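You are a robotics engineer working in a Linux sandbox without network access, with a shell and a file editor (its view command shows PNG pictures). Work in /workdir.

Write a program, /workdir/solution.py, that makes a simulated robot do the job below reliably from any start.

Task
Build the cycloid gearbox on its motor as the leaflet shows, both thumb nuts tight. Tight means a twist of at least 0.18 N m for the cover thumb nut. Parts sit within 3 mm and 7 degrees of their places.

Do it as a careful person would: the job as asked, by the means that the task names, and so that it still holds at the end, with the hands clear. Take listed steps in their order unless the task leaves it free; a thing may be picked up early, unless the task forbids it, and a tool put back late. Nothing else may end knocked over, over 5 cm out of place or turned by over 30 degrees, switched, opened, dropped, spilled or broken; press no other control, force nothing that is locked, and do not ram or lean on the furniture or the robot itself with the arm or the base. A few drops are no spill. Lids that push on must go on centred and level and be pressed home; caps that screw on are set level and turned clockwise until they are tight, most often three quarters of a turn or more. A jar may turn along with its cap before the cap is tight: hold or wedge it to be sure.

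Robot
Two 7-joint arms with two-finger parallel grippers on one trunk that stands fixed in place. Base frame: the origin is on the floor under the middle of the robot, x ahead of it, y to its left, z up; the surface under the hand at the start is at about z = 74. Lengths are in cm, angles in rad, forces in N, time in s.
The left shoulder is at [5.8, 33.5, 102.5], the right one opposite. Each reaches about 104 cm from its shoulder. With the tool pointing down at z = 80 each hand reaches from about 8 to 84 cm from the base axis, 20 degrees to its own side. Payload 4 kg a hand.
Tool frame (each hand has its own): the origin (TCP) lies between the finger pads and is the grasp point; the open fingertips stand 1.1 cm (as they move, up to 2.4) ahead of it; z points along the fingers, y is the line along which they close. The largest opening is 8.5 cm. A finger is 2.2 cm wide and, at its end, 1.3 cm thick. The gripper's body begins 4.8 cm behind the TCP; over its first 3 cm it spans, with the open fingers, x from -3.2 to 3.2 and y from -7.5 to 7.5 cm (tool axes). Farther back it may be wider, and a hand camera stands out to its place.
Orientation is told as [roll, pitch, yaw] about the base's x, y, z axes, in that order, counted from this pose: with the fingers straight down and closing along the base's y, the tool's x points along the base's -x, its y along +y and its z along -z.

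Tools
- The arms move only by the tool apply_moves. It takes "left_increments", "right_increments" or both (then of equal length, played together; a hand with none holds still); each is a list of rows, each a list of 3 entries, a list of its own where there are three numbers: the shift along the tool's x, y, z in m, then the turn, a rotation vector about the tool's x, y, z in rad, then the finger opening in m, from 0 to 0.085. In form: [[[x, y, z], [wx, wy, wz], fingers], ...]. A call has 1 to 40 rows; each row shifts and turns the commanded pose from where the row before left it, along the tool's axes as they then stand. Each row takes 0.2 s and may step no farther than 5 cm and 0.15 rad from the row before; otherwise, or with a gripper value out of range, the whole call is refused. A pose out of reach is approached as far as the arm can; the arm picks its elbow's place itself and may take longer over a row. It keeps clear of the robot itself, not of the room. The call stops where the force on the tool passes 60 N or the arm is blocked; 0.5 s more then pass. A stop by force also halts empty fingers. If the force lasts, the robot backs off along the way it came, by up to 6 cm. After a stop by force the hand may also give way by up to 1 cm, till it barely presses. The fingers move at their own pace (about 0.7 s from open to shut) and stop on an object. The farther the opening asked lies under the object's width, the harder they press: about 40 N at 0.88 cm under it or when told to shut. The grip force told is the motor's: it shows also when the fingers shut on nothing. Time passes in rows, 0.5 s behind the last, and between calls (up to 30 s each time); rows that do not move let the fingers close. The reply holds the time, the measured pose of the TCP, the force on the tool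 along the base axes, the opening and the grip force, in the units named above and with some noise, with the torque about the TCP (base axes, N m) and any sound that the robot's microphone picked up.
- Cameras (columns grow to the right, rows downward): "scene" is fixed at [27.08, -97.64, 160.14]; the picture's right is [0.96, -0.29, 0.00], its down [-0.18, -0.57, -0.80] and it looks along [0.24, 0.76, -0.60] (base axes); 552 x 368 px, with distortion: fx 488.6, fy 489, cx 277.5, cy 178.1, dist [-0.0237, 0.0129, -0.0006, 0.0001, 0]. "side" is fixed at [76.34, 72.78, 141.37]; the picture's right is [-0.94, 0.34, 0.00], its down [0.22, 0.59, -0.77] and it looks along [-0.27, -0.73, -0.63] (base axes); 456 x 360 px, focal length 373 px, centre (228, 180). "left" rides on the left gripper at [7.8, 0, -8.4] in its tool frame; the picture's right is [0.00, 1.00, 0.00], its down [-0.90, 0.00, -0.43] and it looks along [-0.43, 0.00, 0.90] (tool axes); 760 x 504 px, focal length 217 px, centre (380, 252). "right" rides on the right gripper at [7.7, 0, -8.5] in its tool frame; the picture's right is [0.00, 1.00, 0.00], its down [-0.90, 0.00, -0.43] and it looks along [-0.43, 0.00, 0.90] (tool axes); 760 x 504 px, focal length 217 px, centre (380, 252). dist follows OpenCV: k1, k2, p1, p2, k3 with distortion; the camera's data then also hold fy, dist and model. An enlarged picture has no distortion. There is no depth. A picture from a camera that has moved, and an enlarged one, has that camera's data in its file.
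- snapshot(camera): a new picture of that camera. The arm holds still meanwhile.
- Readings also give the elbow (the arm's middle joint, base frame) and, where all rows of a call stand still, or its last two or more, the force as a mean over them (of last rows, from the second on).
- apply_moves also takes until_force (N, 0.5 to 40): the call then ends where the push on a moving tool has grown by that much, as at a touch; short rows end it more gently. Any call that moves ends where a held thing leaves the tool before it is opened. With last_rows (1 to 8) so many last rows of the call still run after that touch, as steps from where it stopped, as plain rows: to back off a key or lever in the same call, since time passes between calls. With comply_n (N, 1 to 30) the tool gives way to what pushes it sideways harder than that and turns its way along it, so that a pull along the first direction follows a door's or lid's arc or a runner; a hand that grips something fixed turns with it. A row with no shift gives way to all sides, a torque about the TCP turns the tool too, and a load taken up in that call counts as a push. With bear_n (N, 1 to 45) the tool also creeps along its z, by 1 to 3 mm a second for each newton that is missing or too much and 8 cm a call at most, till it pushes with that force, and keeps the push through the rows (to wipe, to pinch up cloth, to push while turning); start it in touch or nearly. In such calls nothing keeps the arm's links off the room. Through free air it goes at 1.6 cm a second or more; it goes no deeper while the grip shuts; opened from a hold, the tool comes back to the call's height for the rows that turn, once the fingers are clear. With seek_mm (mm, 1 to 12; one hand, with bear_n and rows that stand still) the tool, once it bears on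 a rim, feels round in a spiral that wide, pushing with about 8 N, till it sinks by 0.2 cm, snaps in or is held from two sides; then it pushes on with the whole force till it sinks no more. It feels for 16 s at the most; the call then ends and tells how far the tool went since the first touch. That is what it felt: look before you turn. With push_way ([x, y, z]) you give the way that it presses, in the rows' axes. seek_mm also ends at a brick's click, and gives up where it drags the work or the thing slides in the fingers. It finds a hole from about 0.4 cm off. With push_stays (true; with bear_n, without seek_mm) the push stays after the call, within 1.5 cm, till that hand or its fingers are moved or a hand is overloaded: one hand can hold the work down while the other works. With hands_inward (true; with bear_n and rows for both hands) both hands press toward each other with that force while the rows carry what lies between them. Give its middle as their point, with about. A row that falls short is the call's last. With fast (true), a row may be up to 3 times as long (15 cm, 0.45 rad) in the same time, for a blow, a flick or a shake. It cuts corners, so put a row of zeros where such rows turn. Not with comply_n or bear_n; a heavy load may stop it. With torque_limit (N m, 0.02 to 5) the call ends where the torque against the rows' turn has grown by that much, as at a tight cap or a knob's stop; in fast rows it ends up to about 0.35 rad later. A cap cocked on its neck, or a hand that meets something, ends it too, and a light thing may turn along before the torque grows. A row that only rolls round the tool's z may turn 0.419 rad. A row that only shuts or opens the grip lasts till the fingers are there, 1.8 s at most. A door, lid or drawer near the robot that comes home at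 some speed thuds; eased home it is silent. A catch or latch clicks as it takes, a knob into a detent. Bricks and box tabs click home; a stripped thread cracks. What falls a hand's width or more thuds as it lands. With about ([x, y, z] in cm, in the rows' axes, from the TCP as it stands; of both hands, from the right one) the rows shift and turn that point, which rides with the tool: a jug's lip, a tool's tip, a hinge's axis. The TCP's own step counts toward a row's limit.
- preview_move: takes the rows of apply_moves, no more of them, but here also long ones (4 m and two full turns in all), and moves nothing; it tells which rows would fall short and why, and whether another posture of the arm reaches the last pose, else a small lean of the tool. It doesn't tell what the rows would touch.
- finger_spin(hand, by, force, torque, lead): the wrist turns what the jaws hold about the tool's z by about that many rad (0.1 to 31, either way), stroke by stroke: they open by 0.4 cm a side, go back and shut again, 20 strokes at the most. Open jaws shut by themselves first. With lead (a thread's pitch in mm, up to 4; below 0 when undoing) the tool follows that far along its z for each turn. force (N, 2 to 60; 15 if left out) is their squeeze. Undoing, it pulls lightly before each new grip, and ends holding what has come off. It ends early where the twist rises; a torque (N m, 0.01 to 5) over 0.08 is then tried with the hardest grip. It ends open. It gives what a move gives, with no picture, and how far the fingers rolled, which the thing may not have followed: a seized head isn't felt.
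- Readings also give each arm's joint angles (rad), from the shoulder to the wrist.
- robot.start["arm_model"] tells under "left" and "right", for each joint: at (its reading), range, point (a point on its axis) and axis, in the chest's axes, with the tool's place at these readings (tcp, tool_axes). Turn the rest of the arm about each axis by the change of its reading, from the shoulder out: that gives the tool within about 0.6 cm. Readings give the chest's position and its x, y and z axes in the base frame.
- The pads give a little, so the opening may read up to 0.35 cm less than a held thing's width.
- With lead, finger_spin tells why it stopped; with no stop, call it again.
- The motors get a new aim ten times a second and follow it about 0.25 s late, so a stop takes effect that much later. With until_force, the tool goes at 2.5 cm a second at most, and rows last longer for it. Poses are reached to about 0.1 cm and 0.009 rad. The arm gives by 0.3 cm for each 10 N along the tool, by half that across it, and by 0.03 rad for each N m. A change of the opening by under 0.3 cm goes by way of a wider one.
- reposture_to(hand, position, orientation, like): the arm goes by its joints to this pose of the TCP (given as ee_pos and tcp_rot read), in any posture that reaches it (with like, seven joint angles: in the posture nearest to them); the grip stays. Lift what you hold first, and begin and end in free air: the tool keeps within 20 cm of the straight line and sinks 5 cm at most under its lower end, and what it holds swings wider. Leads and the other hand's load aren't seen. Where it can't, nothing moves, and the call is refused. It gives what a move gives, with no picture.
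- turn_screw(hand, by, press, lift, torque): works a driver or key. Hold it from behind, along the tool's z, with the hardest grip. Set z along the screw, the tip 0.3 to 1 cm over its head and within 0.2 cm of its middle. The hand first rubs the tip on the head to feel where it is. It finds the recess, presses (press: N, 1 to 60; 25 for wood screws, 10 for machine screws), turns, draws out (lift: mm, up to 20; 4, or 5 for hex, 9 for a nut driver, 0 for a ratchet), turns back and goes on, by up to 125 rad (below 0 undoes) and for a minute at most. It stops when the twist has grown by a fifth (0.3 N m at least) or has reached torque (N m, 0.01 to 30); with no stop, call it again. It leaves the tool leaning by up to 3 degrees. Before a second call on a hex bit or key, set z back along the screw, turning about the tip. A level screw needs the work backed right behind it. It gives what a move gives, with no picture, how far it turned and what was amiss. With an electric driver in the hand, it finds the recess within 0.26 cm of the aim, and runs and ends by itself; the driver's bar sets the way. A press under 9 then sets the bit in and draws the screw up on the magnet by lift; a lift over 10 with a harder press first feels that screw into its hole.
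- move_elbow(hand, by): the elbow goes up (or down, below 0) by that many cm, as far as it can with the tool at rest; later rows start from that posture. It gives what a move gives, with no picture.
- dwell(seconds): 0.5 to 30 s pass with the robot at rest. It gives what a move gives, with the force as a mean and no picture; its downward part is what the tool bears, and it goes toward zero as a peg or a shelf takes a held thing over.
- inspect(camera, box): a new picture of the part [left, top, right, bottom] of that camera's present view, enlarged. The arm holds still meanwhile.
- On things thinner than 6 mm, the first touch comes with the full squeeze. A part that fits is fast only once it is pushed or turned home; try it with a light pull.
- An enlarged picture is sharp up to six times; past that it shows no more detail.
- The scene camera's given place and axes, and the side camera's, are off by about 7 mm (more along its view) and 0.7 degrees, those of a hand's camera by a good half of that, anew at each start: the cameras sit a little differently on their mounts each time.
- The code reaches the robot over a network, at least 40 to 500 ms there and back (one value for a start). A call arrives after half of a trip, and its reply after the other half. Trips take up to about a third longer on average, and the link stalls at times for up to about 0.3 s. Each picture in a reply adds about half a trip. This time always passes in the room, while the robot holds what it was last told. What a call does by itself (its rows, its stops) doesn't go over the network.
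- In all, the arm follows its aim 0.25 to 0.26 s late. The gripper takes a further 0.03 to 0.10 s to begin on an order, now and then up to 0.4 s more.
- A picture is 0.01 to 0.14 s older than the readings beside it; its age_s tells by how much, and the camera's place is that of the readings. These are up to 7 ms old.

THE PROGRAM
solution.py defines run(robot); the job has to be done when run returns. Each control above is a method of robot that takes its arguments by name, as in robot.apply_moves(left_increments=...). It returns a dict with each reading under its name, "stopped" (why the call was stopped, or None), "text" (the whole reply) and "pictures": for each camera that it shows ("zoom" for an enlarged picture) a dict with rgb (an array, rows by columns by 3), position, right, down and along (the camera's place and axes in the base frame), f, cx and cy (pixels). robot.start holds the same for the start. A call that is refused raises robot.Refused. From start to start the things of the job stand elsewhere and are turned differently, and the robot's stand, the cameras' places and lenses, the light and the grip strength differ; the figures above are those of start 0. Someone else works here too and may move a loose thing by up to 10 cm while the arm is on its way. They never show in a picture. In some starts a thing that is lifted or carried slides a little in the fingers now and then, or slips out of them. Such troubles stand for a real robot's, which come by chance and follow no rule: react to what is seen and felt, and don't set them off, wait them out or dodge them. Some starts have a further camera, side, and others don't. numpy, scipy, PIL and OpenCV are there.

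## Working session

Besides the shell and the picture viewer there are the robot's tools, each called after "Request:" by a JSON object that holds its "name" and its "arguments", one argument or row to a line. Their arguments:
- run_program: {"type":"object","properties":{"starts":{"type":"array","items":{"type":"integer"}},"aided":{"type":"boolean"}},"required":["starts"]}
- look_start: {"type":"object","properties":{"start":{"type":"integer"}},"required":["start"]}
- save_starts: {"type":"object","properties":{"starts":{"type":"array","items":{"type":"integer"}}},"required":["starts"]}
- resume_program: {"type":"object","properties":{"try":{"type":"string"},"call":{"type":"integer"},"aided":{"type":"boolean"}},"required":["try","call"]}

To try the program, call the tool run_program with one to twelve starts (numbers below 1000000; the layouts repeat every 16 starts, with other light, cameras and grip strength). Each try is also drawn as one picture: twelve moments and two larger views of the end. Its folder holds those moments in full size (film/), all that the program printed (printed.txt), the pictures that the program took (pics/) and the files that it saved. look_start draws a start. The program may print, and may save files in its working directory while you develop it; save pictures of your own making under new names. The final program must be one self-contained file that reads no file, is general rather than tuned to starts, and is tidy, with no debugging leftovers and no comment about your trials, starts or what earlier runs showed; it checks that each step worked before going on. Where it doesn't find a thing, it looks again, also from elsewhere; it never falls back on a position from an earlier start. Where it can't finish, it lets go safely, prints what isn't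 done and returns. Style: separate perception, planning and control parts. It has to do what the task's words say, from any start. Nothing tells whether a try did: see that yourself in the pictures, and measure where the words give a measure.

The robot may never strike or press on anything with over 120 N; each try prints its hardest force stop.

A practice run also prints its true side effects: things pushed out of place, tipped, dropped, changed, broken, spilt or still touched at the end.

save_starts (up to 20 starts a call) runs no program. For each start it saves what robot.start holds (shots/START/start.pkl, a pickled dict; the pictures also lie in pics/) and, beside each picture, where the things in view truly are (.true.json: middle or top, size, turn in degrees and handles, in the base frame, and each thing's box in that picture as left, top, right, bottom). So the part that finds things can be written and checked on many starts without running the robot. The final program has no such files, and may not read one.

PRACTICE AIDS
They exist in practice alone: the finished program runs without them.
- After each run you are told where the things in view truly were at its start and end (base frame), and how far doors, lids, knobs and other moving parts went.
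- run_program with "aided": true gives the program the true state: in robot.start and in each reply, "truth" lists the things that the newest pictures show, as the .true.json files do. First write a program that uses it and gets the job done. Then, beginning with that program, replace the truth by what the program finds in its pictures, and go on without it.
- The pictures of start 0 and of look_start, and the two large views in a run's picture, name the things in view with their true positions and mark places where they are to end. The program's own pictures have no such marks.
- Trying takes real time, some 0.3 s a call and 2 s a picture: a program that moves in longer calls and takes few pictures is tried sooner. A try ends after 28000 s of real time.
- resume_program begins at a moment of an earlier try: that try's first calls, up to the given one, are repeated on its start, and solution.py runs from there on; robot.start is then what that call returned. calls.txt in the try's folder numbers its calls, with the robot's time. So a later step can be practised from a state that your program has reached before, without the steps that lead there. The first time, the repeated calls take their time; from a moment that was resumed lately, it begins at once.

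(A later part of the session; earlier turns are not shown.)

```bash
cd /workdir; sed -n 712,1026p solution.py
```

```text
HUES = {"green": (-0.98, -0.2), "yellow": (0.04, -1.0), "orange": (0.92, -0.39), "red": (0.94, 0.35),
        "grey": (-0.47, 0.88)}
CLUTTER_SLOPE = 3.5


def has_hue(chroma, colour):
    """Against the wood, blue is a vivid grey."""
    colour = colour if colour in HUES else "grey"
    hue = (chroma @ np.array(list(HUES.values()), np.float32).T).argmax(-1)
    return (hue == list(HUES).index(colour)) & (norm(chroma) > (0.115 if colour == "grey" else 0.2))


def large_regions(mask, least):
    """The connected parts of a mask that have more than `least` cells."""
    _, labels, boxes, _ = cv2.connectedComponentsWithStats(mask.astype(np.uint8), connectivity=4)
    return (mask > 0) & (boxes[:, 4] > least)[labels]


def commonest_tone(views):
    seen = np.vstack([view.tones[::5, ::5].reshape(-1, 3) for view in views])
    tone = np.median(seen, 0)
    for _ in range(3):
        tone = np.median(seen[np.argsort(norm((seen - tone)[:, 1:]))[:len(seen) // 2]], 0)
    return tone


class TopView(View):
    """A view as its camera would take it looking straight down, with colours told from the wood's."""

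    def __init__(self, view, table, wood_tone, grain=0.1, span=42):
        size = np.array(view.rgb.shape[1::-1])
        corners = view.on_level(np.array([[0, 0], [1, 0], [0, 1], [1, 1]]) * size, table)[:, :2]
        low, high = np.maximum(corners.min(0), view.eye[:2] - span), np.minimum(corners.max(0), view.eye[:2] + span)
        x, y = np.meshgrid(np.arange(low[0], high[0], grain), np.arange(high[1], low[1], -grain))
        ground = np.dstack([x, y, np.full_like(x, table)])
        pixels = view.project(ground)
        shrink = max(view.cm_per_pixel(ground[len(x) // 2, x.shape[1] // 2]), 1e-3) / grain
        super().__init__(dict(rgb=sample(cv2.GaussianBlur(view.rgb, (0, 0), max(0.1, 0.4 / shrink - 0.3)), pixels),
                              f=(view.eye[2] - table) / grain, cx=(view.eye[0] - low[0]) / grain + 0.5,
                              cy=(high[1] - view.eye[1]) / grain + 0.5, position=view.eye,
                              right=[1, 0, 0], down=[0, -1, 0], along=[0, 0, -1]))
        self.table, self.grain, self.valid = table, grain, view.shows(pixels)
        self.colours = self.tones - wood_tone
        self.wood = self.valid & (norm(self.colours[..., 1:]) < 0.115) & (self.colours[..., 0] > -0.8)

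    def shows(self, pixels, border=2):
        spots = np.clip(np.round(pixels).astype(int), 0, np.array(self.valid.shape[::-1]) - 1)
        return super().shows(pixels, border) & self.valid[spots[..., 1], spots[..., 0]]

    def patches(self, without=()):
        """Each patch that is not wood, nor one of the things in `without`."""
        patches, chroma, covered = [], self.colours[..., 1:], np.zeros(self.valid.shape, np.uint8)
        for thing in without:
            pixels = self.project(carry(thing.frame, thing.kind.skin[0]))
            cv2.fillConvexPoly(covered, cv2.convexHull(np.round(pixels).astype(np.int32)), 1)
        free = self.valid & (cv2.dilate(covered, np.ones((9, 9))) == 0)
        for colour in HUES:
            mask = free & has_hue(chroma, colour)
            _, labels, boxes, middles = cv2.connectedComponentsWithStats(mask.astype(np.uint8))
            for label in np.flatnonzero(boxes[1:, 4] * self.grain ** 2 > 0.15) + 1:
                left, top, width, height, area = boxes[label]
                window = np.s_[max(0, top - 9):top + height + 9, max(0, left - 9):left + width + 9]
                inside = (labels[window] == label).astype(np.uint8)
                around = cv2.dilate(inside, np.ones((17, 17))) > cv2.dilate(inside, np.ones((7, 7)))
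                vivid = np.percentile(norm(chroma[window][inside > 0]), 80)
                patches.append(Patch("blue" if colour == "grey" and vivid > 0.38 else colour, area * self.grain ** 2,
                                     middles[label], self.grain * max(width, height),
                                     self.wood[window][around].mean() if around.any() else 0.0))
        return patches

    def tint(self, kind, frame):
        """The share of a part's upper faces that show in its colour."""
        points, normals = kind.skin
        rise = normals @ frame[2, :3]
        chroma = sample(self.colours, self.project(carry(frame, points[rise > rise.max() - 0.15]))[None])[0, :, 1:]
        least, most = {"grey": (0, 0.55), "blue": (0.38, np.inf)}.get(kind.colour, (0, np.inf))
        return np.mean(has_hue(chroma, kind.colour) & (least < norm(chroma)) & (norm(chroma) < most))


Patch = collections.namedtuple("Patch", "colour area middle length wood")
Sighting = collections.namedtuple("Sighting", "score kind frame")
PATCH_AREAS = {YELLOW_CAM: (2.5, 10), GREEN_CAM: (2.5, 10), ORANGE_DISC: (10, 36), BLUE_DISC: (14, 160),
               FLANGE: (12, 45), BEARING: (6, 16), NUT: (3, 11), COVER: (55, 300), HOUSING: (55, 300)}
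STRAY_AREAS = {ROLLER: (0.45, 9), **{kind: (least / 3, 1.5 * most) for kind, (least, most) in PATCH_AREAS.items()}}


def sightings(top):
    """Tries the shape of each kind on each patch of its colour and size."""
    found = []
    for patch, (kind, (least, most)) in itertools.product(top.patches(), PATCH_AREAS.items()):
        if patch.colour == kind.colour and least < patch.area < most and patch.wood > 0.25:
            foot = top.table + (PLATE_HEIGHT if kind is HOUSING else 0)
            middle = top.on_level(patch.middle, foot + kind.shape.middle[2]) - kind.shape.middle
            frames = [upright(middle, yaw) for yaw in kind.yaws(0.3 / kind.radius)]
            radius = 1.2 + max(0.0, patch.length / 2 - 0.7 * kind.radius) * (kind.radius > 2.5)
            found += [Sighting(score, kind, frame) for score, frame in search(top, kind.shape, frames, radius, 0.1)[:1]
                      if score > (0.62 if kind is BEARING else 0.46)]
    return sorted(found, key=lambda sighting: -sighting.score)


def roller_tops(top, height):
    return [top.on_level(patch.middle, height) for patch in top.patches()
            if patch.colour == "grey" and patch.area < 2.0 and patch.wood > 0.6]


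def fit_rack(tops, table):
    """The pose of the rack whose slots lie under most of `tops`, and how many slots those are."""
    tops, slots = np.reshape(tops, (-1, 3))[:, :2] @ [1, 1j], RACK_SLOTS[:, :2] @ [1, 1j]
    best = None, 0, 0
    for first, second in itertools.permutations(tops, 2):
        for one, other in ((0, 6), (0, 4), (2, 6)):
            spin = (second - first) / (slots[other] - slots[one])
            if abs(abs(spin) - 1) < 0.08:
                gaps = np.abs((slots - slots[one])[:, None] * spin + first - tops)
                near = gaps.min(1) < 0.8
                merit = near.sum() - 0.1 * gaps.min(1)[near].sum()
                if merit > best[2]:
                    best = (slots[near], tops[gaps.argmin(1)[near]]), near.sum(), merit
    if best[0] is None:
        return None, 0
    model, seen = best[0]
    yaw = np.angle(np.sum((seen - seen.mean()) * np.conj(model - model.mean())))
    middle = seen.mean() - model.mean() * np.exp(1j * yaw)
    return upright([middle.real, middle.imag, table], yaw), best[1]


def attitudes(kind):
    """Shapes by which a part is told, each with rotations that cover the ways in which it may have come to lie."""
    spins = [0.0] if kind.rests else kind.yaws(0.13)
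    rotations = [turn(lean * axis) @ turn(spin * UP) for lean in np.arange(0, kind.most_lean + 0.01, TAU / 32)
                 for axis in ring(1.0, max(1, round(32 * np.sin(lean)))) for spin in spins]
    return [(kind.tumbled, rotations)] + [(kind.shape, [np.eye(3)])] * (kind is ROLLER)


def guess_poses(tops, kind, middle, places, table):
    """For each attitude of a part, the score and the pose at the best of `places` for its middle."""
    extent, radius = middle + ring(max(kind.radius, kind.height), 8), np.abs(places - middle).max() + 2.0
    sliders = [Slider(top, top.project(extent), top.grain, radius, top.grain) for top in tops]
    for shape, rotations in attitudes(kind):
        rise = shape.middle - kind.tumbled.middle
        cells = [slider.cells(top.project(places + rise) - top.project(middle + rise))
                 for top, slider in zip(tops, sliders)]
        for rotation in rotations:
            frame = pose(middle - rotation @ kind.tumbled.middle, rotation)
            outlines = [Outline(top, shape, frame) for top in tops]
            total = sum((slider.scores(outline) / max(len(outline.points), 8))[cell]
                        for slider, outline, cell in zip(sliders, outlines, cells))
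            lowest = places[:, 2] + ((kind.skin[0] - kind.tumbled.middle) @ rotation[2]).min()
            total = np.where(lowest > table - 0.25, total, -1.0)
            yield total.max(), shape, shifted(frame, places[total.argmax()] - middle)


def locate(views, wood_tone, kind, middle, radius, room):
    """The score and the pose of a part that lies any way up, about `middle` and where `room` has space for it.

    A pose in which it rests flat is preferred, and one that accounts for more edges."""
    def credit(frame):
        core = carry(frame, np.outer((0.5 if lean_of(frame) < 0.01 else 0.1, 0.5, 0.9), kind.height * UP))
        return room.could_hold(kind, core[None])[0] * min(1.0, 2 * np.mean([top.tint(kind, frame) for top in tops]))

    def rated(shape, frame, handicap):
        strengths = np.concatenate([edge_strengths(top, shape, frame) for top in tops])
        score = credit(frame) * strengths.mean()
        return (score - handicap) * len(strengths) ** 0.25, score, frame

    grain = max(0.08, kind.radius / 30)
    across, upward = np.arange(-radius, radius, grain), np.arange(-2.4, 2.5, 2 * grain)
    places = middle + np.stack(np.meshgrid(across, across, upward), -1).reshape(-1, 3)
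    places = places[room.could_hold(kind, places[:, None])]
    tops, fits = [TopView(view, middle[2], wood_tone, grain) for view in views], [(0.0, 0.0, None)]
    guesses = guess_poses(tops, kind, middle, places, room.bench.table) if len(places) else []
    for _, shape, frame in sorted(guesses, key=lambda guess: -guess[0] * credit(guess[2]))[:10]:
        free = shape is kind.tumbled
        frame = refine(views, shape, frame, np.repeat([0.4, 0.15 * free], 3), (0.25, 0.12, 0.06))[0]
        fits += [rated(shape, frame, 0.08)] if free else []
        fits += [rated(shape, refine(views, shape, flat, (0.3, 0.3, 0, 0, 0, 0.1), (0.12, 0.06))[0], 0.0)
                 for flat in room.rests_near(kind, frame)]
    return max(fits, key=lambda fit: fit[0])[1:]


class Thing:
    """A part where it lies; `width` is what the fingers span as they take it."""

    def __init__(self, kind, frame):
        self.kind, self.frame, self.width = kind, frame, kind.width


class Bench:
    """What is known of the bench: the housing, the rack, the loose things and the bare wood.

    `bumps` are the poses in which a hand met something unforeseen, `refuted` those in which a close look
    did not find a thing."""

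    CELL = 0.5
    GRID = np.dstack(np.meshgrid(np.arange(30, 115, CELL), np.arange(-75, 75, CELL), indexing="ij"))

    def __init__(self):
        self.table = TABLE_HEIGHT
        self.housing = self.rack = None
        self.loose, self.fitted = [], []
        self.bumps, self.refuted = [], []
        self.wood = np.zeros(self.GRID.shape[:2], bool)
        self.clutter = np.zeros(self.GRID.shape[:2], np.float32)
        self.margin = np.zeros(self.GRID.shape[:2], np.float32)

    def take_in(self, tops, but=None):
        """Updates the bench from wide views, for all kinds `but` one."""
        found = sorted((sighting for top in tops for sighting in sightings(top) if sighting.kind is not but),
                       key=lambda sighting: -sighting.score)
        if self.housing is None:
            self.housing = next((sighting.frame for sighting in found if sighting.kind is HOUSING), None)
        if self.rack is None:
            self.find_rack(tops)
        ground = np.dstack([self.GRID, np.full(self.GRID.shape[:2], self.table)])
        for top in tops:
            pixels, open_wood = top.project(ground), large_regions(top.wood, 150 / top.grain ** 2)
            self.wood |= top.shows(pixels) & (sample(open_wood.astype(np.float32), pixels) > 0.99)
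        seen = []
        for _, kind, frame in found:
            distinct = all(distance(frame, thing.frame) > kind.radius + 0.5 for thing in seen if thing.kind is kind)
            room = KIT.count(kind) - sum(thing.kind is kind for thing in seen + self.fitted)
            if distinct and room > 0 and (self.housing is None or distance(frame, self.housing) > 5.0):
                seen.append(self.note(kind, frame, seen))
        self.map_surroundings()

    def map_surroundings(self):
        """Works out `margin`, the way to the nearest edge of the wood, and `clutter`, the height that
        foreign things on the bench are taken to have."""
        for thing in self.loose + [Thing(HOUSING, self.housing)] * (self.housing is not None):
            self.wood |= norm(self.GRID - thing.frame[:2, 3]) < thing.kind.radius + 1.0
        _, labels, boxes, _ = cv2.connectedComponentsWithStats((~self.wood).astype(np.uint8), connectivity=4)
        foreign = ~self.wood & (boxes[:, 2:4].max(1) * self.CELL > 12)[labels]
        bare = cv2.morphologyEx((~foreign).astype(np.uint8), cv2.MORPH_OPEN, np.ones((23, 23)))
        bare = large_regions(bare, 300 / self.CELL ** 2).astype(np.uint8)
        self.margin = self.CELL * cv2.distanceTransform(bare, cv2.DIST_L2, 5)
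        if bare.any():
            bench = cv2.fillConvexPoly(np.zeros_like(bare), cv2.convexHull(cv2.findNonZero(bare)), 1)
            depth = self.CELL * cv2.distanceTransform(1 - bare, cv2.DIST_L2, 5)
            self.clutter = CLUTTER_SLOPE * np.maximum(depth - self.CELL, 0) * bench

    def note(self, kind, frame, taken):
        """Files a sighting under the thing that it shows, which may be a new one."""
        others = [thing for thing in self.loose if thing.kind is kind and thing not in taken]
        thing = min(others, key=lambda other: distance(other.frame, frame), default=None)
        unknown = KIT.count(kind) - sum(other.kind is kind for other in self.loose + self.fitted)
        if thing is None or (unknown > 0 and distance(thing.frame, frame) > 3.0):
            thing = Thing(kind, frame)
            self.loose.append(thing)
        thing.frame = frame
        return thing

    def find_rack(self, tops):
        level = self.table + RACK_FLOOR + ROLLER_LENGTH
        rack, count = max((fit_rack(roller_tops(top, level), self.table) for top in tops), key=lambda fit: fit[1])
        if count >= 6:
            self.rack = rack
            self.loose += [Thing(ROLLER, rack @ pose(slot)) for slot in RACK_SLOTS]

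    def things(self, without=None):
        """All that is known to be there, with its pose in the base frame."""
        things = [thing for thing in self.loose if thing is not without]
        things += [Thing(thing.kind, self.housing @ thing.frame) for thing in self.fitted if thing is not without]
        return things + [Thing(HOUSING, self.housing)] * (self.housing is not None)

    def loosen(self, count):
        """Counts the parts last fitted as loose things that lie on the housing."""
        for thing in [self.fitted.pop() for _ in range(count)]:
            self.loose.append(Thing(thing.kind, self.housing @ thing.frame))

    def neighbour_of(self, thing):
        """The loose thing that crowds `thing` most, if any does."""
        def gap(other):
            return norm(carry(other.frame, other.kind.skin[0]) - carry(thing.frame, thing.kind.tumbled.middle)).min()

        return min((other for other in self.loose if other is not thing and gap(other) < 5.0), key=gap, default=None)

    def floor_of(self, thing):
        """The height on which a thing stands upright, on the bench or in the rack; None if it does not."""
        racked = thing.kind is ROLLER and distance(thing.frame, self.rack) < 8
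        floors = self.table + np.array([0, RACK_FLOOR * racked])
        gaps = np.abs(thing.frame[2, 3] - floors)
        return floors[gaps.argmin()] if gaps.min() < 0.35 and lean_of(thing.frame) < 0.08 else None

    def strays(self, top, kind):
        """Where a wide view shows patches of the kind's colour that no known thing accounts for."""
        least, most = STRAY_AREAS[kind]
        places = []
        for patch in top.patches([thing for thing in self.things() if thing.kind.colour == kind.colour]):
            if patch.colour == kind.colour and least < patch.area < most:
                low, high = (top.on_level(patch.middle, self.table + z) for z in (2.3, PLATE_HEIGHT + 2.5))
                if patch.wood > 0.25 and self.lookup(self.margin, low[None]) > 1:
                    places.append(low)
                if kind.colour != "grey" and norm((high - self.housing[:3, 3])[:2]) < 8:
                    places.append(high)
        return places

    def hiding_places(self):
        """Where a part is hard to tell from afar: on the housing, around its foot and on the rack."""
        return [*carry(self.housing, [(x, 0, 2.5) for x in (0, -4.5, 4.5)]),
                *carry(self.housing, [(x, y, 2.5 - PLATE_HEIGHT) for x in (-6, 0, 6) for y in (-5.5, 5.5)]),
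                *carry(self.rack, [(x, 0, 2.5) for x in (0, -6, 6)])]

    def lookup(self, layer, points):
        """What one of the maps holds under points."""
        cells = np.moveaxis((points[..., :2] - self.GRID[0, 0]) / self.CELL, -1, 0)
        return map_coordinates(layer, cells, order=1, mode="nearest")

    def missing(self):
        """The names of what has not been seen."""
        known = collections.Counter(thing.kind for thing in self.loose + self.fitted)
        return [kind.name for kind in collections.Counter(KIT) - known] + [HOUSING.name] * (self.housing is None)


# ======================================================================================
```

```bash
cd /workdir; cp -r src src_044; cp solution.py final_044.py
```

```text
(no output)
```

Request:
{"name": "run_program", "arguments": {
  "starts": [88,89,90,91,92,93,94,95,96,97,98,99]
}}

```text
start 88: the program ran to its end; ended at 1494 s after 582 calls; force stops 0; side effects: none; picture: runs/044_start88/film.png
truly, at the start (base frame, cm): yellow cam middle [71.4, -18.4, 74.6], turned -104.0 degrees; orange lobed disc middle [69.3, -9.3, 74.5], turned -42.0 degrees; green cam middle [46.5, -5.8, 74.6], turned 23.0 degrees; blue lobed disc middle [54.6, -4.4, 74.5], turned 56.0 degrees; ring roller middle [48.8, -26.5, 76.9], turned -105.0 degrees; ring roller middle [47.7, -30.5, 76.9], turned -105.0 degrees; ring roller middle [46.6, -34.6, 76.9], turned -105.0 degrees; ring roller middle [45.6, -38.7, 76.9], turned -105.0 degrees; ring roller middle [53.6, -27.8, 76.9], turned -105.0 degrees; ring roller middle [52.6, -31.8, 76.9], turned -105.0 degrees; ring roller middle [51.5, -35.9, 76.9], turned -105.0 degrees; ring roller middle [50.4, -39.9, 76.9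], turned -105.0 degrees; output flange middle [62.0, 19.7, 76.9], turned 160.0 degrees; ball bearing middle [69.5, 1.4, 74.5], turned -1.0 degrees; gearbox cover middle [69.6, -39.9, 74.9], turned -132.0 degrees; cover thumb nut middle [46.8, 7.0, 74.7], turned 127.0 degrees
truly, at the end (base frame, cm): yellow cam middle [58.4, -16.2, 80.8], turned -93.0 degrees; orange lobed disc middle [58.3, -16.2, 80.9], turned 14.0 degrees; green cam middle [58.4, -15.8, 82.1], turned -91.0 degrees; blue lobed disc middle [58.4, -15.9, 82.1], turned -141.0 degrees; ring roller middle [60.7, -13.7, 81.5], turned -68.0 degrees; ring roller middle [58.4, -12.7, 81.5], turned 172.0 degrees; ring roller middle [56.1, -13.7, 81.5], turned -113.0 degrees; ring roller middle [55.1, -16.0, 81.5], turned -10.0 degrees; ring roller middle [61.7, -16.0, 81.5], turned -113.0 degrees; ring roller middle [60.8, -18.4, 81.5], turned -105.0 degrees; ring roller middle [58.4, -19.3, 81.5], turned -90.0 degrees; ring roller middle [56.1, -18.4, 81.5], turned -97.0 degrees; output flange middle [58.4, -16.0, 83.6], turned 116.0 degrees; ball bearing middle [58.4, -16.1, 83.9], turned -42.0 degrees; gearbox cover middle [58.5, -16.0, 84.8], turned -90.0 degrees; cover thumb nut middle [58.4, -22.4, 85.4], turned 72.0 degrees
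The gearbox is built and both thumb nuts are tight.

start 89: the program ran to its end; ended at 1267 s after 457 calls; force stops 0; side effects: none; picture: runs/044_start89/film.png
truly, at the start (base frame, cm): yellow cam middle [71.6, -17.1, 74.6], turned -112.0 degrees; orange lobed disc middle [60.5, 13.7, 74.5], turned 94.0 degrees; green cam middle [80.4, -20.8, 74.6], turned -149.0 degrees; blue lobed disc middle [54.4, 0.8, 74.5], turned 40.0 degrees; ring roller middle [58.3, -26.0, 76.9], turned -77.0 degrees; ring roller middle [59.3, -30.1, 76.9], turned -77.0 degrees; ring roller middle [60.2, -34.1, 76.9], turned -77.0 degrees; ring roller middle [61.2, -38.2, 76.9], turned -77.0 degrees; ring roller middle [63.2, -24.8, 76.9], turned -77.0 degrees; ring roller middle [64.1, -28.9, 76.9], turned -77.0 degrees; ring roller middle [65.1, -33.0, 76.9], turned -77.0 degrees; ring roller middle [66.0, -37.1, 76.9], turned -77.0 degrees; output flange middle [71.1, -2.3, 76.9], turned 139.0 degrees; ball bearing middle [83.3, 19.6, 74.5], turned 81.0 degrees; gearbox cover middle [82.2, -35.1, 74.9], turned -96.0 degrees; cover thumb nut middle [83.8, -10.5, 74.7], turned -172.0 degrees
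truly, at the end (base frame, cm): yellow cam middle [63.4, -11.2, 80.8], turned -91.0 degrees; orange lobed disc middle [63.4, -11.3, 80.9], turned 64.0 degrees; green cam middle [63.4, -10.8, 82.1], turned -90.0 degrees; blue lobed disc middle [63.5, -10.8, 82.1], turned 12.0 degrees; ring roller middle [65.8, -8.7, 81.5], turned -70.0 degrees; ring roller middle [63.4, -7.7, 81.5], turned -92.0 degrees; ring roller middle [61.1, -8.6, 81.5], turned -2.0 degrees; ring roller middle [60.1, -11.0, 81.5], turned 6.0 degrees; ring roller middle [66.7, -11.0, 81.5], turned -115.0 degrees; ring roller middle [65.7, -13.3, 81.5], turned -2.0 degrees; ring roller middle [63.4, -14.3, 81.5], turned 21.0 degrees; ring roller middle [61.1, -13.3, 81.5], turned -62.0 degrees; output flange middle [63.4, -11.0, 83.6], turned 116.0 degrees; ball bearing middle [63.4, -11.1, 83.9], turned 29.0 degrees; gearbox cover middle [63.4, -11.0, 84.8], turned -89.0 degrees; cover thumb nut middle [63.4, -17.4, 85.4], turned 115.0 degrees
The gearbox is built and both thumb nuts are tight.

start 90: the program ran to its end; ended at 1481 s after 520 calls; force stops 0; side effects: none; picture: runs/044_start90/film.png
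truly, at the start (base frame, cm): yellow cam middle [61.4, 4.4, 74.6], turned 55.0 degrees; orange lobed disc middle [53.3, 25.5, 74.5], turned -165.0 degrees; green cam middle [75.0, -2.7, 74.6], turned -154.0 degrees; blue lobed disc middle [52.2, 7.7, 74.5], turned -9.0 degrees; ring roller middle [54.2, -26.5, 76.9], turned -103.0 degrees; ring roller middle [53.2, -30.6, 76.9], turned -103.0 degrees; ring roller middle [52.3, -34.7, 76.9], turned -103.0 degrees; ring roller middle [51.4, -38.8, 76.9], turned -103.0 degrees; ring roller middle [59.0, -27.6, 76.9], turned -103.0 degrees; ring roller middle [58.1, -31.7, 76.9], turned -103.0 degrees; ring roller middle [57.2, -35.8, 76.9], turned -103.0 degrees; ring roller middle [56.3, -39.9, 76.9], turned -103.0 degrees; output flange middle [48.4, -6.4, 76.9], turned 14.0 degrees; ball bearing middle [69.8, 14.6, 74.5], turned 39.0 degrees; gearbox cover middle [71.4, -24.8, 74.9], turned 92.0 degrees; cover thumb nut middle [62.0, 36.3, 74.7], turned 4.0 degrees
truly, at the end (base frame, cm): yellow cam middle [58.4, -6.2, 80.8], turned -90.0 degrees; orange lobed disc middle [58.5, -6.2, 80.9], turned 168.0 degrees; green cam middle [58.4, -5.8, 82.1], turned -90.0 degrees; blue lobed disc middle [58.4, -5.9, 82.1], turned -91.0 degrees; ring roller middle [60.7, -3.6, 81.5], turned -103.0 degrees; ring roller middle [58.4, -2.7, 81.5], turned -12.0 degrees; ring roller middle [56.0, -3.6, 81.5], turned -103.0 degrees; ring roller middle [55.1, -6.0, 81.5], turned -65.0 degrees; ring roller middle [61.7, -6.0, 81.5], turned -179.0 degrees; ring roller middle [60.7, -8.3, 81.5], turned -110.0 degrees; ring roller middle [58.4, -9.3, 81.5], turned -88.0 degrees; ring roller middle [56.1, -8.3, 81.5], turned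 -133.0 degrees; output flange middle [58.4, -6.0, 83.6], turned -39.0 degrees; ball bearing middle [58.4, -6.0, 83.9], turned -16.0 degrees; gearbox cover middle [58.5, -5.9, 84.8], turned 90.0 degrees; cover thumb nut middle [58.4, 0.4, 85.4], turned -72.0 degrees
The gearbox is built and both thumb nuts are tight.

start 91: the program ran to its end; ended at 1139 s after 390 calls; force stops 0; side effects: none; picture: runs/044_start91/film.png
truly, at the start (base frame, cm): yellow cam middle [46.7, 13.4, 74.6], turned 124.0 degrees; orange lobed disc middle [53.7, 14.9, 74.5], turned -179.0 degrees; green cam middle [45.3, -11.8, 74.6], turned -168.0 degrees; blue lobed disc middle [58.9, 29.6, 74.5], turned -157.0 degrees; ring roller middle [54.1, -22.2, 76.9], turned -111.0 degrees; ring roller middle [52.6, -26.1, 76.9], turned -111.0 degrees; ring roller middle [51.1, -30.0, 76.9], turned -111.0 degrees; ring roller middle [49.6, -33.9, 76.9], turned -111.0 degrees; ring roller middle [58.8, -24.0, 76.9], turned -111.0 degrees; ring roller middle [57.3, -27.9, 76.9], turned -111.0 degrees; ring roller middle [55.8, -31.8, 76.9], turned -111.0 degrees; ring roller middle [54.2, -35.7, 76.9], turned -111.0 degrees; output flange middle [67.7, 10.3, 76.9], turned -62.0 degrees; ball bearing middle [68.3, -5.1, 74.5], turned -25.0 degrees; gearbox cover middle [71.2, -32.6, 74.9], turned 122.0 degrees; cover thumb nut middle [76.8, 2.3, 74.7], turned 79.0 degrees
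truly, at the end (base frame, cm): yellow cam middle [58.4, -6.2, 80.8], turned -91.0 degrees; orange lobed disc middle [58.6, -6.2, 80.9], turned 168.0 degrees; green cam middle [58.4, -5.8, 82.1], turned -91.0 degrees; blue lobed disc middle [58.3, -5.7, 82.1], turned 167.0 degrees; ring roller middle [60.7, -3.6, 81.5], turned -104.0 degrees; ring roller middle [58.4, -2.7, 81.5], turned -21.0 degrees; ring roller middle [56.1, -3.6, 81.5], turned -104.0 degrees; ring roller middle [55.1, -6.0, 81.5], turned -82.0 degrees; ring roller middle [61.7, -6.0, 81.5], turned -66.0 degrees; ring roller middle [60.7, -8.3, 81.5], turned -103.0 degrees; ring roller middle [58.4, -9.3, 81.5], turned -89.0 degrees; ring roller middle [56.1, -8.3, 81.5], turned -157.0 degrees; output flange middle [58.4, -6.0, 83.6], turned -90.0 degrees; ball bearing middle [58.4, -6.0, 83.9], turned 8.0 degrees; gearbox cover middle [58.4, -6.0, 84.8], turned 90.0 degrees; cover thumb nut middle [58.4, -12.4, 85.4], turned 15.0 degrees
The gearbox is built and both thumb nuts are tight.

start 92: the program ran to its end; ended at 1339 s after 460 calls; force stops 0; side effects: none; picture: runs/044_start92/film.png
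truly, at the start (base frame, cm): yellow cam middle [64.4, -4.5, 74.6], turned -44.0 degrees; orange lobed disc middle [52.9, -18.1, 74.5], turned -127.0 degrees; green cam middle [56.6, -0.1, 74.6], turned -33.0 degrees; blue lobed disc middle [64.9, 19.2, 74.5], turned -121.0 degrees; ring roller middle [56.9, -29.4, 76.9], turned -96.0 degrees; ring roller middle [56.5, -33.5, 76.9], turned -96.0 degrees; ring roller middle [56.0, -37.7, 76.9], turned -96.0 degrees; ring roller middle [55.6, -41.9, 76.9], turned -96.0 degrees; ring roller middle [61.9, -29.9, 76.9], turned -96.0 degrees; ring roller middle [61.4, -34.0, 76.9], turned -96.0 degrees; ring roller middle [61.0, -38.2, 76.9], turned -96.0 degrees; ring roller middle [60.6, -42.4, 76.9], turned -96.0 degrees; output flange middle [73.6, 16.5, 76.9], turned -108.0 degrees; ball bearing middle [68.8, 2.6, 74.5], turned 88.0 degrees; gearbox cover middle [74.6, -35.1, 74.9], turned -157.0 degrees; cover thumb nut middle [63.1, 30.5, 74.7], turned 92.0 degrees
truly, at the end (base frame, cm): yellow cam middle [63.4, -16.2, 80.8], turned -92.0 degrees; orange lobed disc middle [63.5, -16.3, 80.9], turned 115.0 degrees; green cam middle [63.4, -15.8, 82.1], turned -92.0 degrees; blue lobed disc middle [63.4, -15.9, 82.1], turned -141.0 degrees; ring roller middle [65.7, -13.7, 81.5], turned -58.0 degrees; ring roller middle [63.4, -12.7, 81.5], turned 175.0 degrees; ring roller middle [61.1, -13.7, 81.5], turned -110.0 degrees; ring roller middle [60.1, -16.0, 81.5], turned -5.0 degrees; ring roller middle [66.7, -16.0, 81.5], turned -103.0 degrees; ring roller middle [65.7, -18.4, 81.5], turned -103.0 degrees; ring roller middle [63.4, -19.3, 81.5], turned -87.0 degrees; ring roller middle [61.1, -18.3,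 81.5], turned -80.0 degrees; output flange middle [63.4, -16.0, 83.6], turned -89.0 degrees; ball bearing middle [63.4, -16.0, 83.9], turned 86.0 degrees; gearbox cover middle [63.4, -16.0, 84.8], turned -91.0 degrees; cover thumb nut middle [63.4, -9.6, 85.4], turned 4.0 degrees
The gearbox is built and both thumb nuts are tight.

start 93: the program ran to its end; ended at 1458 s after 512 calls; force stops 0; side effects: none; picture: runs/044_start93/film.png
truly, at the start (base frame, cm): yellow cam middle [53.6, -0.6, 74.6], turned 165.0 degrees; orange lobed disc middle [62.1, 33.3, 74.5], turned -56.0 degrees; green cam middle [75.6, 46.8, 74.6], turned -24.0 degrees; blue lobed disc middle [67.8, 48.0, 74.5], turned 103.0 degrees; ring roller middle [58.1, -16.9, 76.9], turned -93.0 degrees; ring roller middle [57.9, -21.1, 76.9], turned -93.0 degrees; ring roller middle [57.7, -25.3, 76.9], turned -93.0 degrees; ring roller middle [57.5, -29.5, 76.9], turned -93.0 degrees; ring roller middle [63.1, -17.2, 76.9], turned -93.0 degrees; ring roller middle [62.9, -21.4, 76.9], turned -93.0 degrees; ring roller middle [62.7, -25.6, 76.9], turned -93.0 degrees; ring roller middle [62.5, -29.8, 76.9], turned -93.0 degrees; output flange middle [54.0, 45.1, 76.9], turned 110.0 degrees; ball bearing middle [55.4, 15.6, 74.5], turned 93.0 degrees; gearbox cover middle [74.0, -1.3, 74.9], turned 82.0 degrees; cover thumb nut middle [79.1, 18.6, 74.7], turned -29.0 degrees
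truly, at the end (base frame, cm): yellow cam middle [63.4, 3.8, 80.8], turned -92.0 degrees; orange lobed disc middle [63.4, 3.9, 80.9], turned -89.0 degrees; green cam middle [63.4, 4.2, 82.1], turned -90.0 degrees; blue lobed disc middle [63.4, 4.3, 82.1], turned 65.0 degrees; ring roller middle [66.7, 4.0, 81.5], turned -55.0 degrees; ring roller middle [63.4, 7.3, 81.5], turned -153.0 degrees; ring roller middle [61.1, 6.3, 81.5], turned -115.0 degrees; ring roller middle [60.1, 4.0, 81.5], turned -71.0 degrees; ring roller middle [65.7, 6.3, 81.5], turned -176.0 degrees; ring roller middle [65.8, 1.7, 81.5], turned -30.0 degrees; ring roller middle [63.4, 0.7, 81.5], turned -107.0 degrees; ring roller middle [61.1, 1.7, 81.5], turned -145.0 degrees; output flange middle [63.4, 4.0, 83.6], turned 116.0 degrees; ball bearing middle [63.3, 4.0, 83.9], turned 57.0 degrees; gearbox cover middle [63.3, 4.0, 84.8], turned 90.0 degrees; cover thumb nut middle [63.4, -2.4, 85.4], turned -95.0 degrees
The gearbox is built and both thumb nuts are tight.

start 94: the program ran to its end; ended at 1150 s after 404 calls; force stops 0; side effects: none; picture: runs/044_start94/film.png
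truly, at the start (base frame, cm): yellow cam middle [72.1, 18.3, 74.6], turned -180.0 degrees; orange lobed disc middle [75.1, -6.1, 74.5], turned 131.0 degrees; green cam middle [47.3, -17.6, 74.6], turned -138.0 degrees; blue lobed disc middle [47.1, 3.0, 74.5], turned 118.0 degrees; ring roller middle [53.9, -34.2, 76.9], turned -92.0 degrees; ring roller middle [53.7, -38.4, 76.9], turned -92.0 degrees; ring roller middle [53.6, -42.6, 76.9], turned -92.0 degrees; ring roller middle [53.4, -46.8, 76.9], turned -92.0 degrees; ring roller middle [58.9, -34.5, 76.9], turned -92.0 degrees; ring roller middle [58.7, -38.6, 76.9], turned -92.0 degrees; ring roller middle [58.6, -42.8, 76.9], turned -92.0 degrees; ring roller middle [58.4, -47.0, 76.9], turned -92.0 degrees; output flange middle [61.1, 17.4, 76.9], turned -35.0 degrees; ball bearing middle [62.7, 2.6, 74.5], turned -121.0 degrees; gearbox cover middle [73.1, -31.2, 74.9], turned 74.0 degrees; cover thumb nut middle [48.7, -4.8, 74.7], turned 0.0 degrees
truly, at the end (base frame, cm): yellow cam middle [58.4, -16.2, 80.8], turned -92.0 degrees; orange lobed disc middle [58.5, -16.2, 80.9], turned 167.0 degrees; green cam middle [58.4, -15.8, 82.1], turned -90.0 degrees; blue lobed disc middle [58.4, -15.7, 82.1], turned 116.0 degrees; ring roller middle [60.8, -13.6, 81.5], turned -70.0 degrees; ring roller middle [58.4, -12.7, 81.5], turned 170.0 degrees; ring roller middle [56.0, -13.6, 81.5], turned -10.0 degrees; ring roller middle [56.1, -18.4, 81.5], turned -77.0 degrees; ring roller middle [61.7, -16.0, 81.5], turned -108.0 degrees; ring roller middle [60.7, -18.3, 81.5], turned -108.0 degrees; ring roller middle [58.4, -19.3, 81.5], turned -92.0 degrees; ring roller middle [55.1, -16.0, 81.5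], turned -17.0 degrees; output flange middle [58.4, -15.9, 83.6], turned -90.0 degrees; ball bearing middle [58.4, -15.9, 83.9], turned -163.0 degrees; gearbox cover middle [58.4, -16.0, 84.8], turned 90.0 degrees; cover thumb nut middle [58.4, -22.4, 85.4], turned -40.0 degrees
The gearbox is built and both thumb nuts are tight.

start 95: the program ran to its end; ended at 1348 s after 438 calls; force stops 0; side effects: none; picture: runs/044_start95/film.png
truly, at the start (base frame, cm): yellow cam middle [66.9, 27.0, 74.6], turned -92.0 degrees; orange lobed disc middle [75.4, 30.7, 74.5], turned 54.0 degrees; green cam middle [80.6, 20.2, 74.6], turned -73.0 degrees; blue lobed disc middle [53.4, 13.5, 74.5], turned -7.0 degrees; ring roller middle [58.1, -18.3, 76.9], turned -113.0 degrees; ring roller middle [56.4, -22.1, 76.9], turned -113.0 degrees; ring roller middle [54.8, -26.0, 76.9], turned -113.0 degrees; ring roller middle [53.1, -29.9, 76.9], turned -113.0 degrees; ring roller middle [62.7, -20.2, 76.9], turned -113.0 degrees; ring roller middle [61.0, -24.1, 76.9], turned -113.0 degrees; ring roller middle [59.4, -28.0, 76.9], turned -113.0 degrees; ring roller middle [57.7, -31.8, 76.9], turned -113.0 degrees; output flange middle [66.0, 47.3, 76.9], turned -63.0 degrees; ball bearing middle [73.6, 8.6, 74.5], turned -45.0 degrees; gearbox cover middle [75.4, -15.8, 74.9], turned -70.0 degrees; cover thumb nut middle [76.1, -2.2, 74.7], turned 82.0 degrees
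truly, at the end (base frame, cm): yellow cam middle [63.4, -1.2, 80.8], turned -94.0 degrees; orange lobed disc middle [63.3, -1.2, 80.9], turned 14.0 degrees; green cam middle [63.4, -0.8, 82.1], turned -90.0 degrees; blue lobed disc middle [63.5, -0.8, 82.1], turned 13.0 degrees; ring roller middle [65.7, 1.4, 81.5], turned -105.0 degrees; ring roller middle [63.4, 2.3, 81.5], turned -23.0 degrees; ring roller middle [61.0, 1.3, 81.5], turned -106.0 degrees; ring roller middle [60.1, -1.0, 81.5], turned -91.0 degrees; ring roller middle [66.7, -1.0, 81.5], turned -53.0 degrees; ring roller middle [65.7, -3.4, 81.5], turned -118.0 degrees; ring roller middle [63.4, -4.3, 81.5], turned -91.0 degrees; ring roller middle [61.1, -3.3, 81.5], turned -159.0 degrees; output flange middle [63.4, -1.0, 83.6], turned -38.0 degrees; ball bearing middle [63.3, -1.0, 83.9], turned -28.0 degrees; gearbox cover middle [63.3, -1.0, 84.8], turned -90.0 degrees; cover thumb nut middle [63.4, -7.4, 85.4], turned 59.0 degrees
The gearbox is built and both thumb nuts are tight.

start 96: the program ran to its end; ended at 1365 s after 477 calls; force stops 0; side effects: none; picture: runs/044_start96/film.png
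truly, at the start (base frame, cm): yellow cam middle [71.2, -3.4, 74.6], turned -17.0 degrees; orange lobed disc middle [55.8, 7.6, 74.5], turned -151.0 degrees; green cam middle [44.6, -10.2, 74.6], turned -2.0 degrees; blue lobed disc middle [49.3, 23.2, 74.5], turned -172.0 degrees; ring roller middle [46.0, -24.9, 76.9], turned -71.0 degrees; ring roller middle [47.3, -28.9, 76.9], turned -71.0 degrees; ring roller middle [48.6, -32.9, 76.9], turned -71.0 degrees; ring roller middle [50.0, -36.9, 76.9], turned -71.0 degrees; ring roller middle [50.7, -23.3, 76.9], turned -71.0 degrees; ring roller middle [52.0, -27.3, 76.9], turned -71.0 degrees; ring roller middle [53.4, -31.3, 76.9], turned -71.0 degrees; ring roller middle [54.7, -35.3, 76.9], turned -71.0 degrees; output flange middle [59.8, 38.6, 76.9], turned 89.0 degrees; ball bearing middle [64.2, -19.1, 74.5], turned -109.0 degrees; gearbox cover middle [76.2, -24.8, 74.9], turned 56.0 degrees; cover thumb nut middle [55.9, 21.9, 74.7], turned 172.0 degrees
truly, at the end (base frame, cm): yellow cam middle [58.4, -6.2, 80.8], turned -91.0 degrees; orange lobed disc middle [58.5, -6.1, 80.9], turned -141.0 degrees; green cam middle [58.4, -5.8, 82.1], turned -90.0 degrees; blue lobed disc middle [58.3, -5.8, 82.1], turned 167.0 degrees; ring roller middle [58.4, -2.7, 81.5], turned -19.0 degrees; ring roller middle [56.1, -3.7, 81.5], turned -4.0 degrees; ring roller middle [58.4, -9.3, 81.5], turned 11.0 degrees; ring roller middle [56.1, -8.3, 81.5], turned -116.0 degrees; ring roller middle [60.7, -3.6, 81.5], turned -102.0 degrees; ring roller middle [61.7, -6.0, 81.5], turned 33.0 degrees; ring roller middle [60.7, -8.3, 81.5], turned 162.0 degrees; ring roller middle [55.1, -6.0, 81.5], turned -40.0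 degrees; output flange middle [58.4, -6.0, 83.6], turned 64.0 degrees; ball bearing middle [58.4, -6.0, 83.9], turned -139.0 degrees; gearbox cover middle [58.4, -6.1, 84.8], turned 90.0 degrees; cover thumb nut middle [58.4, -12.4, 85.4], turned 75.0 degrees
The gearbox is built and both thumb nuts are tight.

start 97: the program ran to its end; ended at 1419 s after 528 calls; force stops 0; side effects: none; picture: runs/044_start97/film.png
truly, at the start (base frame, cm): yellow cam middle [51.0, -11.7, 74.6], turned 139.0 degrees; orange lobed disc middle [71.5, 15.8, 74.5], turned 155.0 degrees; green cam middle [77.4, -2.2, 74.6], turned -152.0 degrees; blue lobed disc middle [60.5, 15.9, 74.5], turned 8.0 degrees; ring roller middle [53.1, -30.5, 76.9], turned -89.0 degrees; ring roller middle [53.2, -34.7, 76.9], turned -89.0 degrees; ring roller middle [53.3, -38.9, 76.9], turned -89.0 degrees; ring roller middle [53.4, -43.1, 76.9], turned -89.0 degrees; ring roller middle [58.1, -30.4, 76.9], turned -89.0 degrees; ring roller middle [58.2, -34.6, 76.9], turned -89.0 degrees; ring roller middle [58.3, -38.8, 76.9], turned -89.0 degrees; ring roller middle [58.4, -43.0, 76.9], turned -89.0 degrees; output flange middle [73.2, 32.6, 76.9], turned 92.0 degrees; ball bearing middle [59.9, 4.3, 74.5], turned -154.0 degrees; gearbox cover middle [73.3, -35.3, 74.9], turned -128.0 degrees; cover thumb nut middle [83.4, 0.2, 74.7], turned -132.0 degrees
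truly, at the end (base frame, cm): yellow cam middle [63.4, -11.2, 80.8], turned -90.0 degrees; orange lobed disc middle [63.5, -11.2, 80.9], turned 167.0 degrees; green cam middle [63.4, -10.8, 82.1], turned -90.0 degrees; blue lobed disc middle [63.5, -10.8, 82.1], turned 12.0 degrees; ring roller middle [65.8, -8.7, 81.5], turned -66.0 degrees; ring roller middle [63.4, -7.7, 81.5], turned -14.0 degrees; ring roller middle [61.1, -8.7, 81.5], turned -96.0 degrees; ring roller middle [60.1, -11.0, 81.5], turned -13.0 degrees; ring roller middle [66.7, -11.0, 81.5], turned -119.0 degrees; ring roller middle [65.8, -13.4, 81.5], turned -106.0 degrees; ring roller middle [63.4, -14.3, 81.5], turned -75.0 degrees; ring roller middle [61.1, -13.4, 81.5], turned -81.0 degrees; output flange middle [63.4, -11.0, 83.6], turned 167.0 degrees; ball bearing middle [63.4, -11.0, 83.9], turned -146.0 degrees; gearbox cover middle [63.3, -11.0, 84.8], turned -90.0 degrees; cover thumb nut middle [63.4, -17.4, 85.4], turned 140.0 degrees
The gearbox is built and both thumb nuts are tight.

start 98: the program ran to its end; ended at 1163 s after 402 calls; force stops 0; side effects: none; picture: runs/044_start98/film.png
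truly, at the start (base frame, cm): yellow cam middle [80.4, 38.9, 74.6], turned 68.0 degrees; orange lobed disc middle [70.3, 34.2, 74.5], turned 24.0 degrees; green cam middle [50.8, 25.4, 74.6], turned -2.0 degrees; blue lobed disc middle [54.8, 15.2, 74.5], turned -73.0 degrees; ring roller middle [63.3, -17.8, 76.9], turned -87.0 degrees; ring roller middle [63.5, -22.0, 76.9], turned -87.0 degrees; ring roller middle [63.7, -26.2, 76.9], turned -87.0 degrees; ring roller middle [63.9, -30.4, 76.9], turned -87.0 degrees; ring roller middle [68.3, -17.6, 76.9], turned -87.0 degrees; ring roller middle [68.5, -21.8, 76.9], turned -87.0 degrees; ring roller middle [68.7, -26.0, 76.9], turned -87.0 degrees; ring roller middle [68.9, -30.2, 76.9], turned -87.0 degrees; output flange middle [54.5, 45.1, 76.9], turned -119.0 degrees; ball bearing middle [66.1, 20.2, 74.5], turned 101.0 degrees; gearbox cover middle [74.8, 0.6, 74.9], turned -85.0 degrees; cover thumb nut middle [52.1, 5.3, 74.7], turned 165.0 degrees
truly, at the end (base frame, cm): yellow cam middle [63.4, -1.2, 80.8], turned -90.0 degrees; orange lobed disc middle [63.3, -1.1, 80.9], turned -38.0 degrees; green cam middle [63.4, -0.8, 82.1], turned -90.0 degrees; blue lobed disc middle [63.4, -0.9, 82.1], turned -91.0 degrees; ring roller middle [66.7, -1.0, 81.5], turned -49.0 degrees; ring roller middle [63.4, 2.3, 81.5], turned -29.0 degrees; ring roller middle [61.1, 1.3, 81.5], turned -110.0 degrees; ring roller middle [60.1, -1.0, 81.5], turned -59.0 degrees; ring roller middle [65.7, 1.3, 81.5], turned -101.0 degrees; ring roller middle [65.7, -3.3, 81.5], turned -110.0 degrees; ring roller middle [63.4, -4.3, 81.5], turned -95.0 degrees; ring roller middle [61.1, -3.3, 81.5], turned -134.0 degrees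; output flange middle [63.4, -1.0, 83.6], turned 168.0 degrees; ball bearing middle [63.4, -1.0, 83.9], turned 80.0 degrees; gearbox cover middle [63.4, -1.0, 84.8], turned -90.0 degrees; cover thumb nut middle [63.4, -7.4, 85.4], turned 143.0 degrees
The gearbox is built and both thumb nuts are tight.

start 99: the program ran to its end; ended at 1308 s after 428 calls; force stops 0; side effects: none; picture: runs/044_start99/film.png
truly, at the start (base frame, cm): yellow cam middle [54.3, 41.8, 74.6], turned -121.0 degrees; orange lobed disc middle [90.8, 28.5, 74.5], turned 2.0 degrees; green cam middle [56.8, -7.1, 74.6], turned -89.0 degrees; blue lobed disc middle [51.6, 13.7, 74.5], turned 44.0 degrees; ring roller middle [56.0, -15.5, 76.9], turned -87.0 degrees; ring roller middle [56.2, -19.7, 76.9], turned -87.0 degrees; ring roller middle [56.4, -23.9, 76.9], turned -87.0 degrees; ring roller middle [56.6, -28.1, 76.9], turned -87.0 degrees; ring roller middle [61.0, -15.3, 76.9], turned -87.0 degrees; ring roller middle [61.2, -19.5, 76.9], turned -87.0 degrees; ring roller middle [61.4, -23.7, 76.9], turned -87.0 degrees; ring roller middle [61.6, -27.9, 76.9], turned -87.0 degrees; output flange middle [70.3, 16.5, 76.9], turned -5.0 degrees; ball bearing middle [75.8, -0.2, 74.5], turned 51.0 degrees; gearbox cover middle [77.6, -15.5, 74.9], turned 77.0 degrees; cover thumb nut middle [72.3, 28.3, 74.7], turned -19.0 degrees
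truly, at the end (base frame, cm): yellow cam middle [63.4, 3.8, 80.8], turned -91.0 degrees; orange lobed disc middle [63.4, 3.9, 80.9], turned -38.0 degrees; green cam middle [63.4, 4.2, 82.1], turned -93.0 degrees; blue lobed disc middle [63.5, 4.3, 82.1], turned 64.0 degrees; ring roller middle [66.7, 4.0, 81.5], turned -57.0 degrees; ring roller middle [65.7, 1.7, 81.5], turned -50.0 degrees; ring roller middle [63.4, 0.7, 81.5], turned -87.0 degrees; ring roller middle [61.1, 1.7, 81.5], turned -126.0 degrees; ring roller middle [65.7, 6.4, 81.5], turned -162.0 degrees; ring roller middle [63.4, 7.3, 81.5], turned -131.0 degrees; ring roller middle [61.0, 6.3, 81.5], turned -95.0 degrees; ring roller middle [60.1, 4.0, 81.5], turned -66.0 degrees; output flange middle [63.4, 4.0, 83.6], turned -38.0 degrees; ball bearing middle [63.4, 4.0, 83.9], turned 60.0 degrees; gearbox cover middle [63.4, 4.0, 84.8], turned 89.0 degrees; cover thumb nut middle [63.4, 10.4, 85.4], turned -71.0 degrees
The gearbox is built and both thumb nuts are tight.
```

```bash
cd /workdir; ls runs/044_start88 runs/044_start88/film; ls runs/044_start88/pics | tail -8; tail -22 runs/044_start88/calls.txt
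```

```text
runs/044_start88:
calls.txt
film
film.png
pics
printed.txt
solution.py

runs/044_start88/film:
00_0s.png
01_58s.png
02_104s.png
03_161s.png
04_227s.png
05_315s.png
06_488s.png
07_672s.png
08_880s.png
09_1090s.png
10_1278s.png
11_1494s.png
595_zoom.json
595_zoom.png
597_zoom.json
597_zoom.png
613_zoom.json
613_zoom.png
623_zoom.json
623_zoom.png
561 1271.8 s apply_moves
562 1272.6 s apply_moves
563 1273.4 s apply_moves
564 1274.4 s apply_moves
565 1276.2 s apply_moves
566 1277.5 s apply_moves
567 1280.9 s apply_moves
568 1281.0 s inspect
569 1282.7 s apply_moves
570 1284.1 s apply_moves
571 1285.5 s apply_moves
572 1288.2 s apply_moves
573 1289.4 s apply_moves
574 1351.9 s finger_spin
575 1353.2 s apply_moves
576 1424.8 s finger_spin
577 1426.2 s apply_moves
578 1475.8 s finger_spin
579 1477.2 s apply_moves
580 1488.6 s finger_spin
581 1490.4 s apply_moves
582 1494.0 s apply_moves
```

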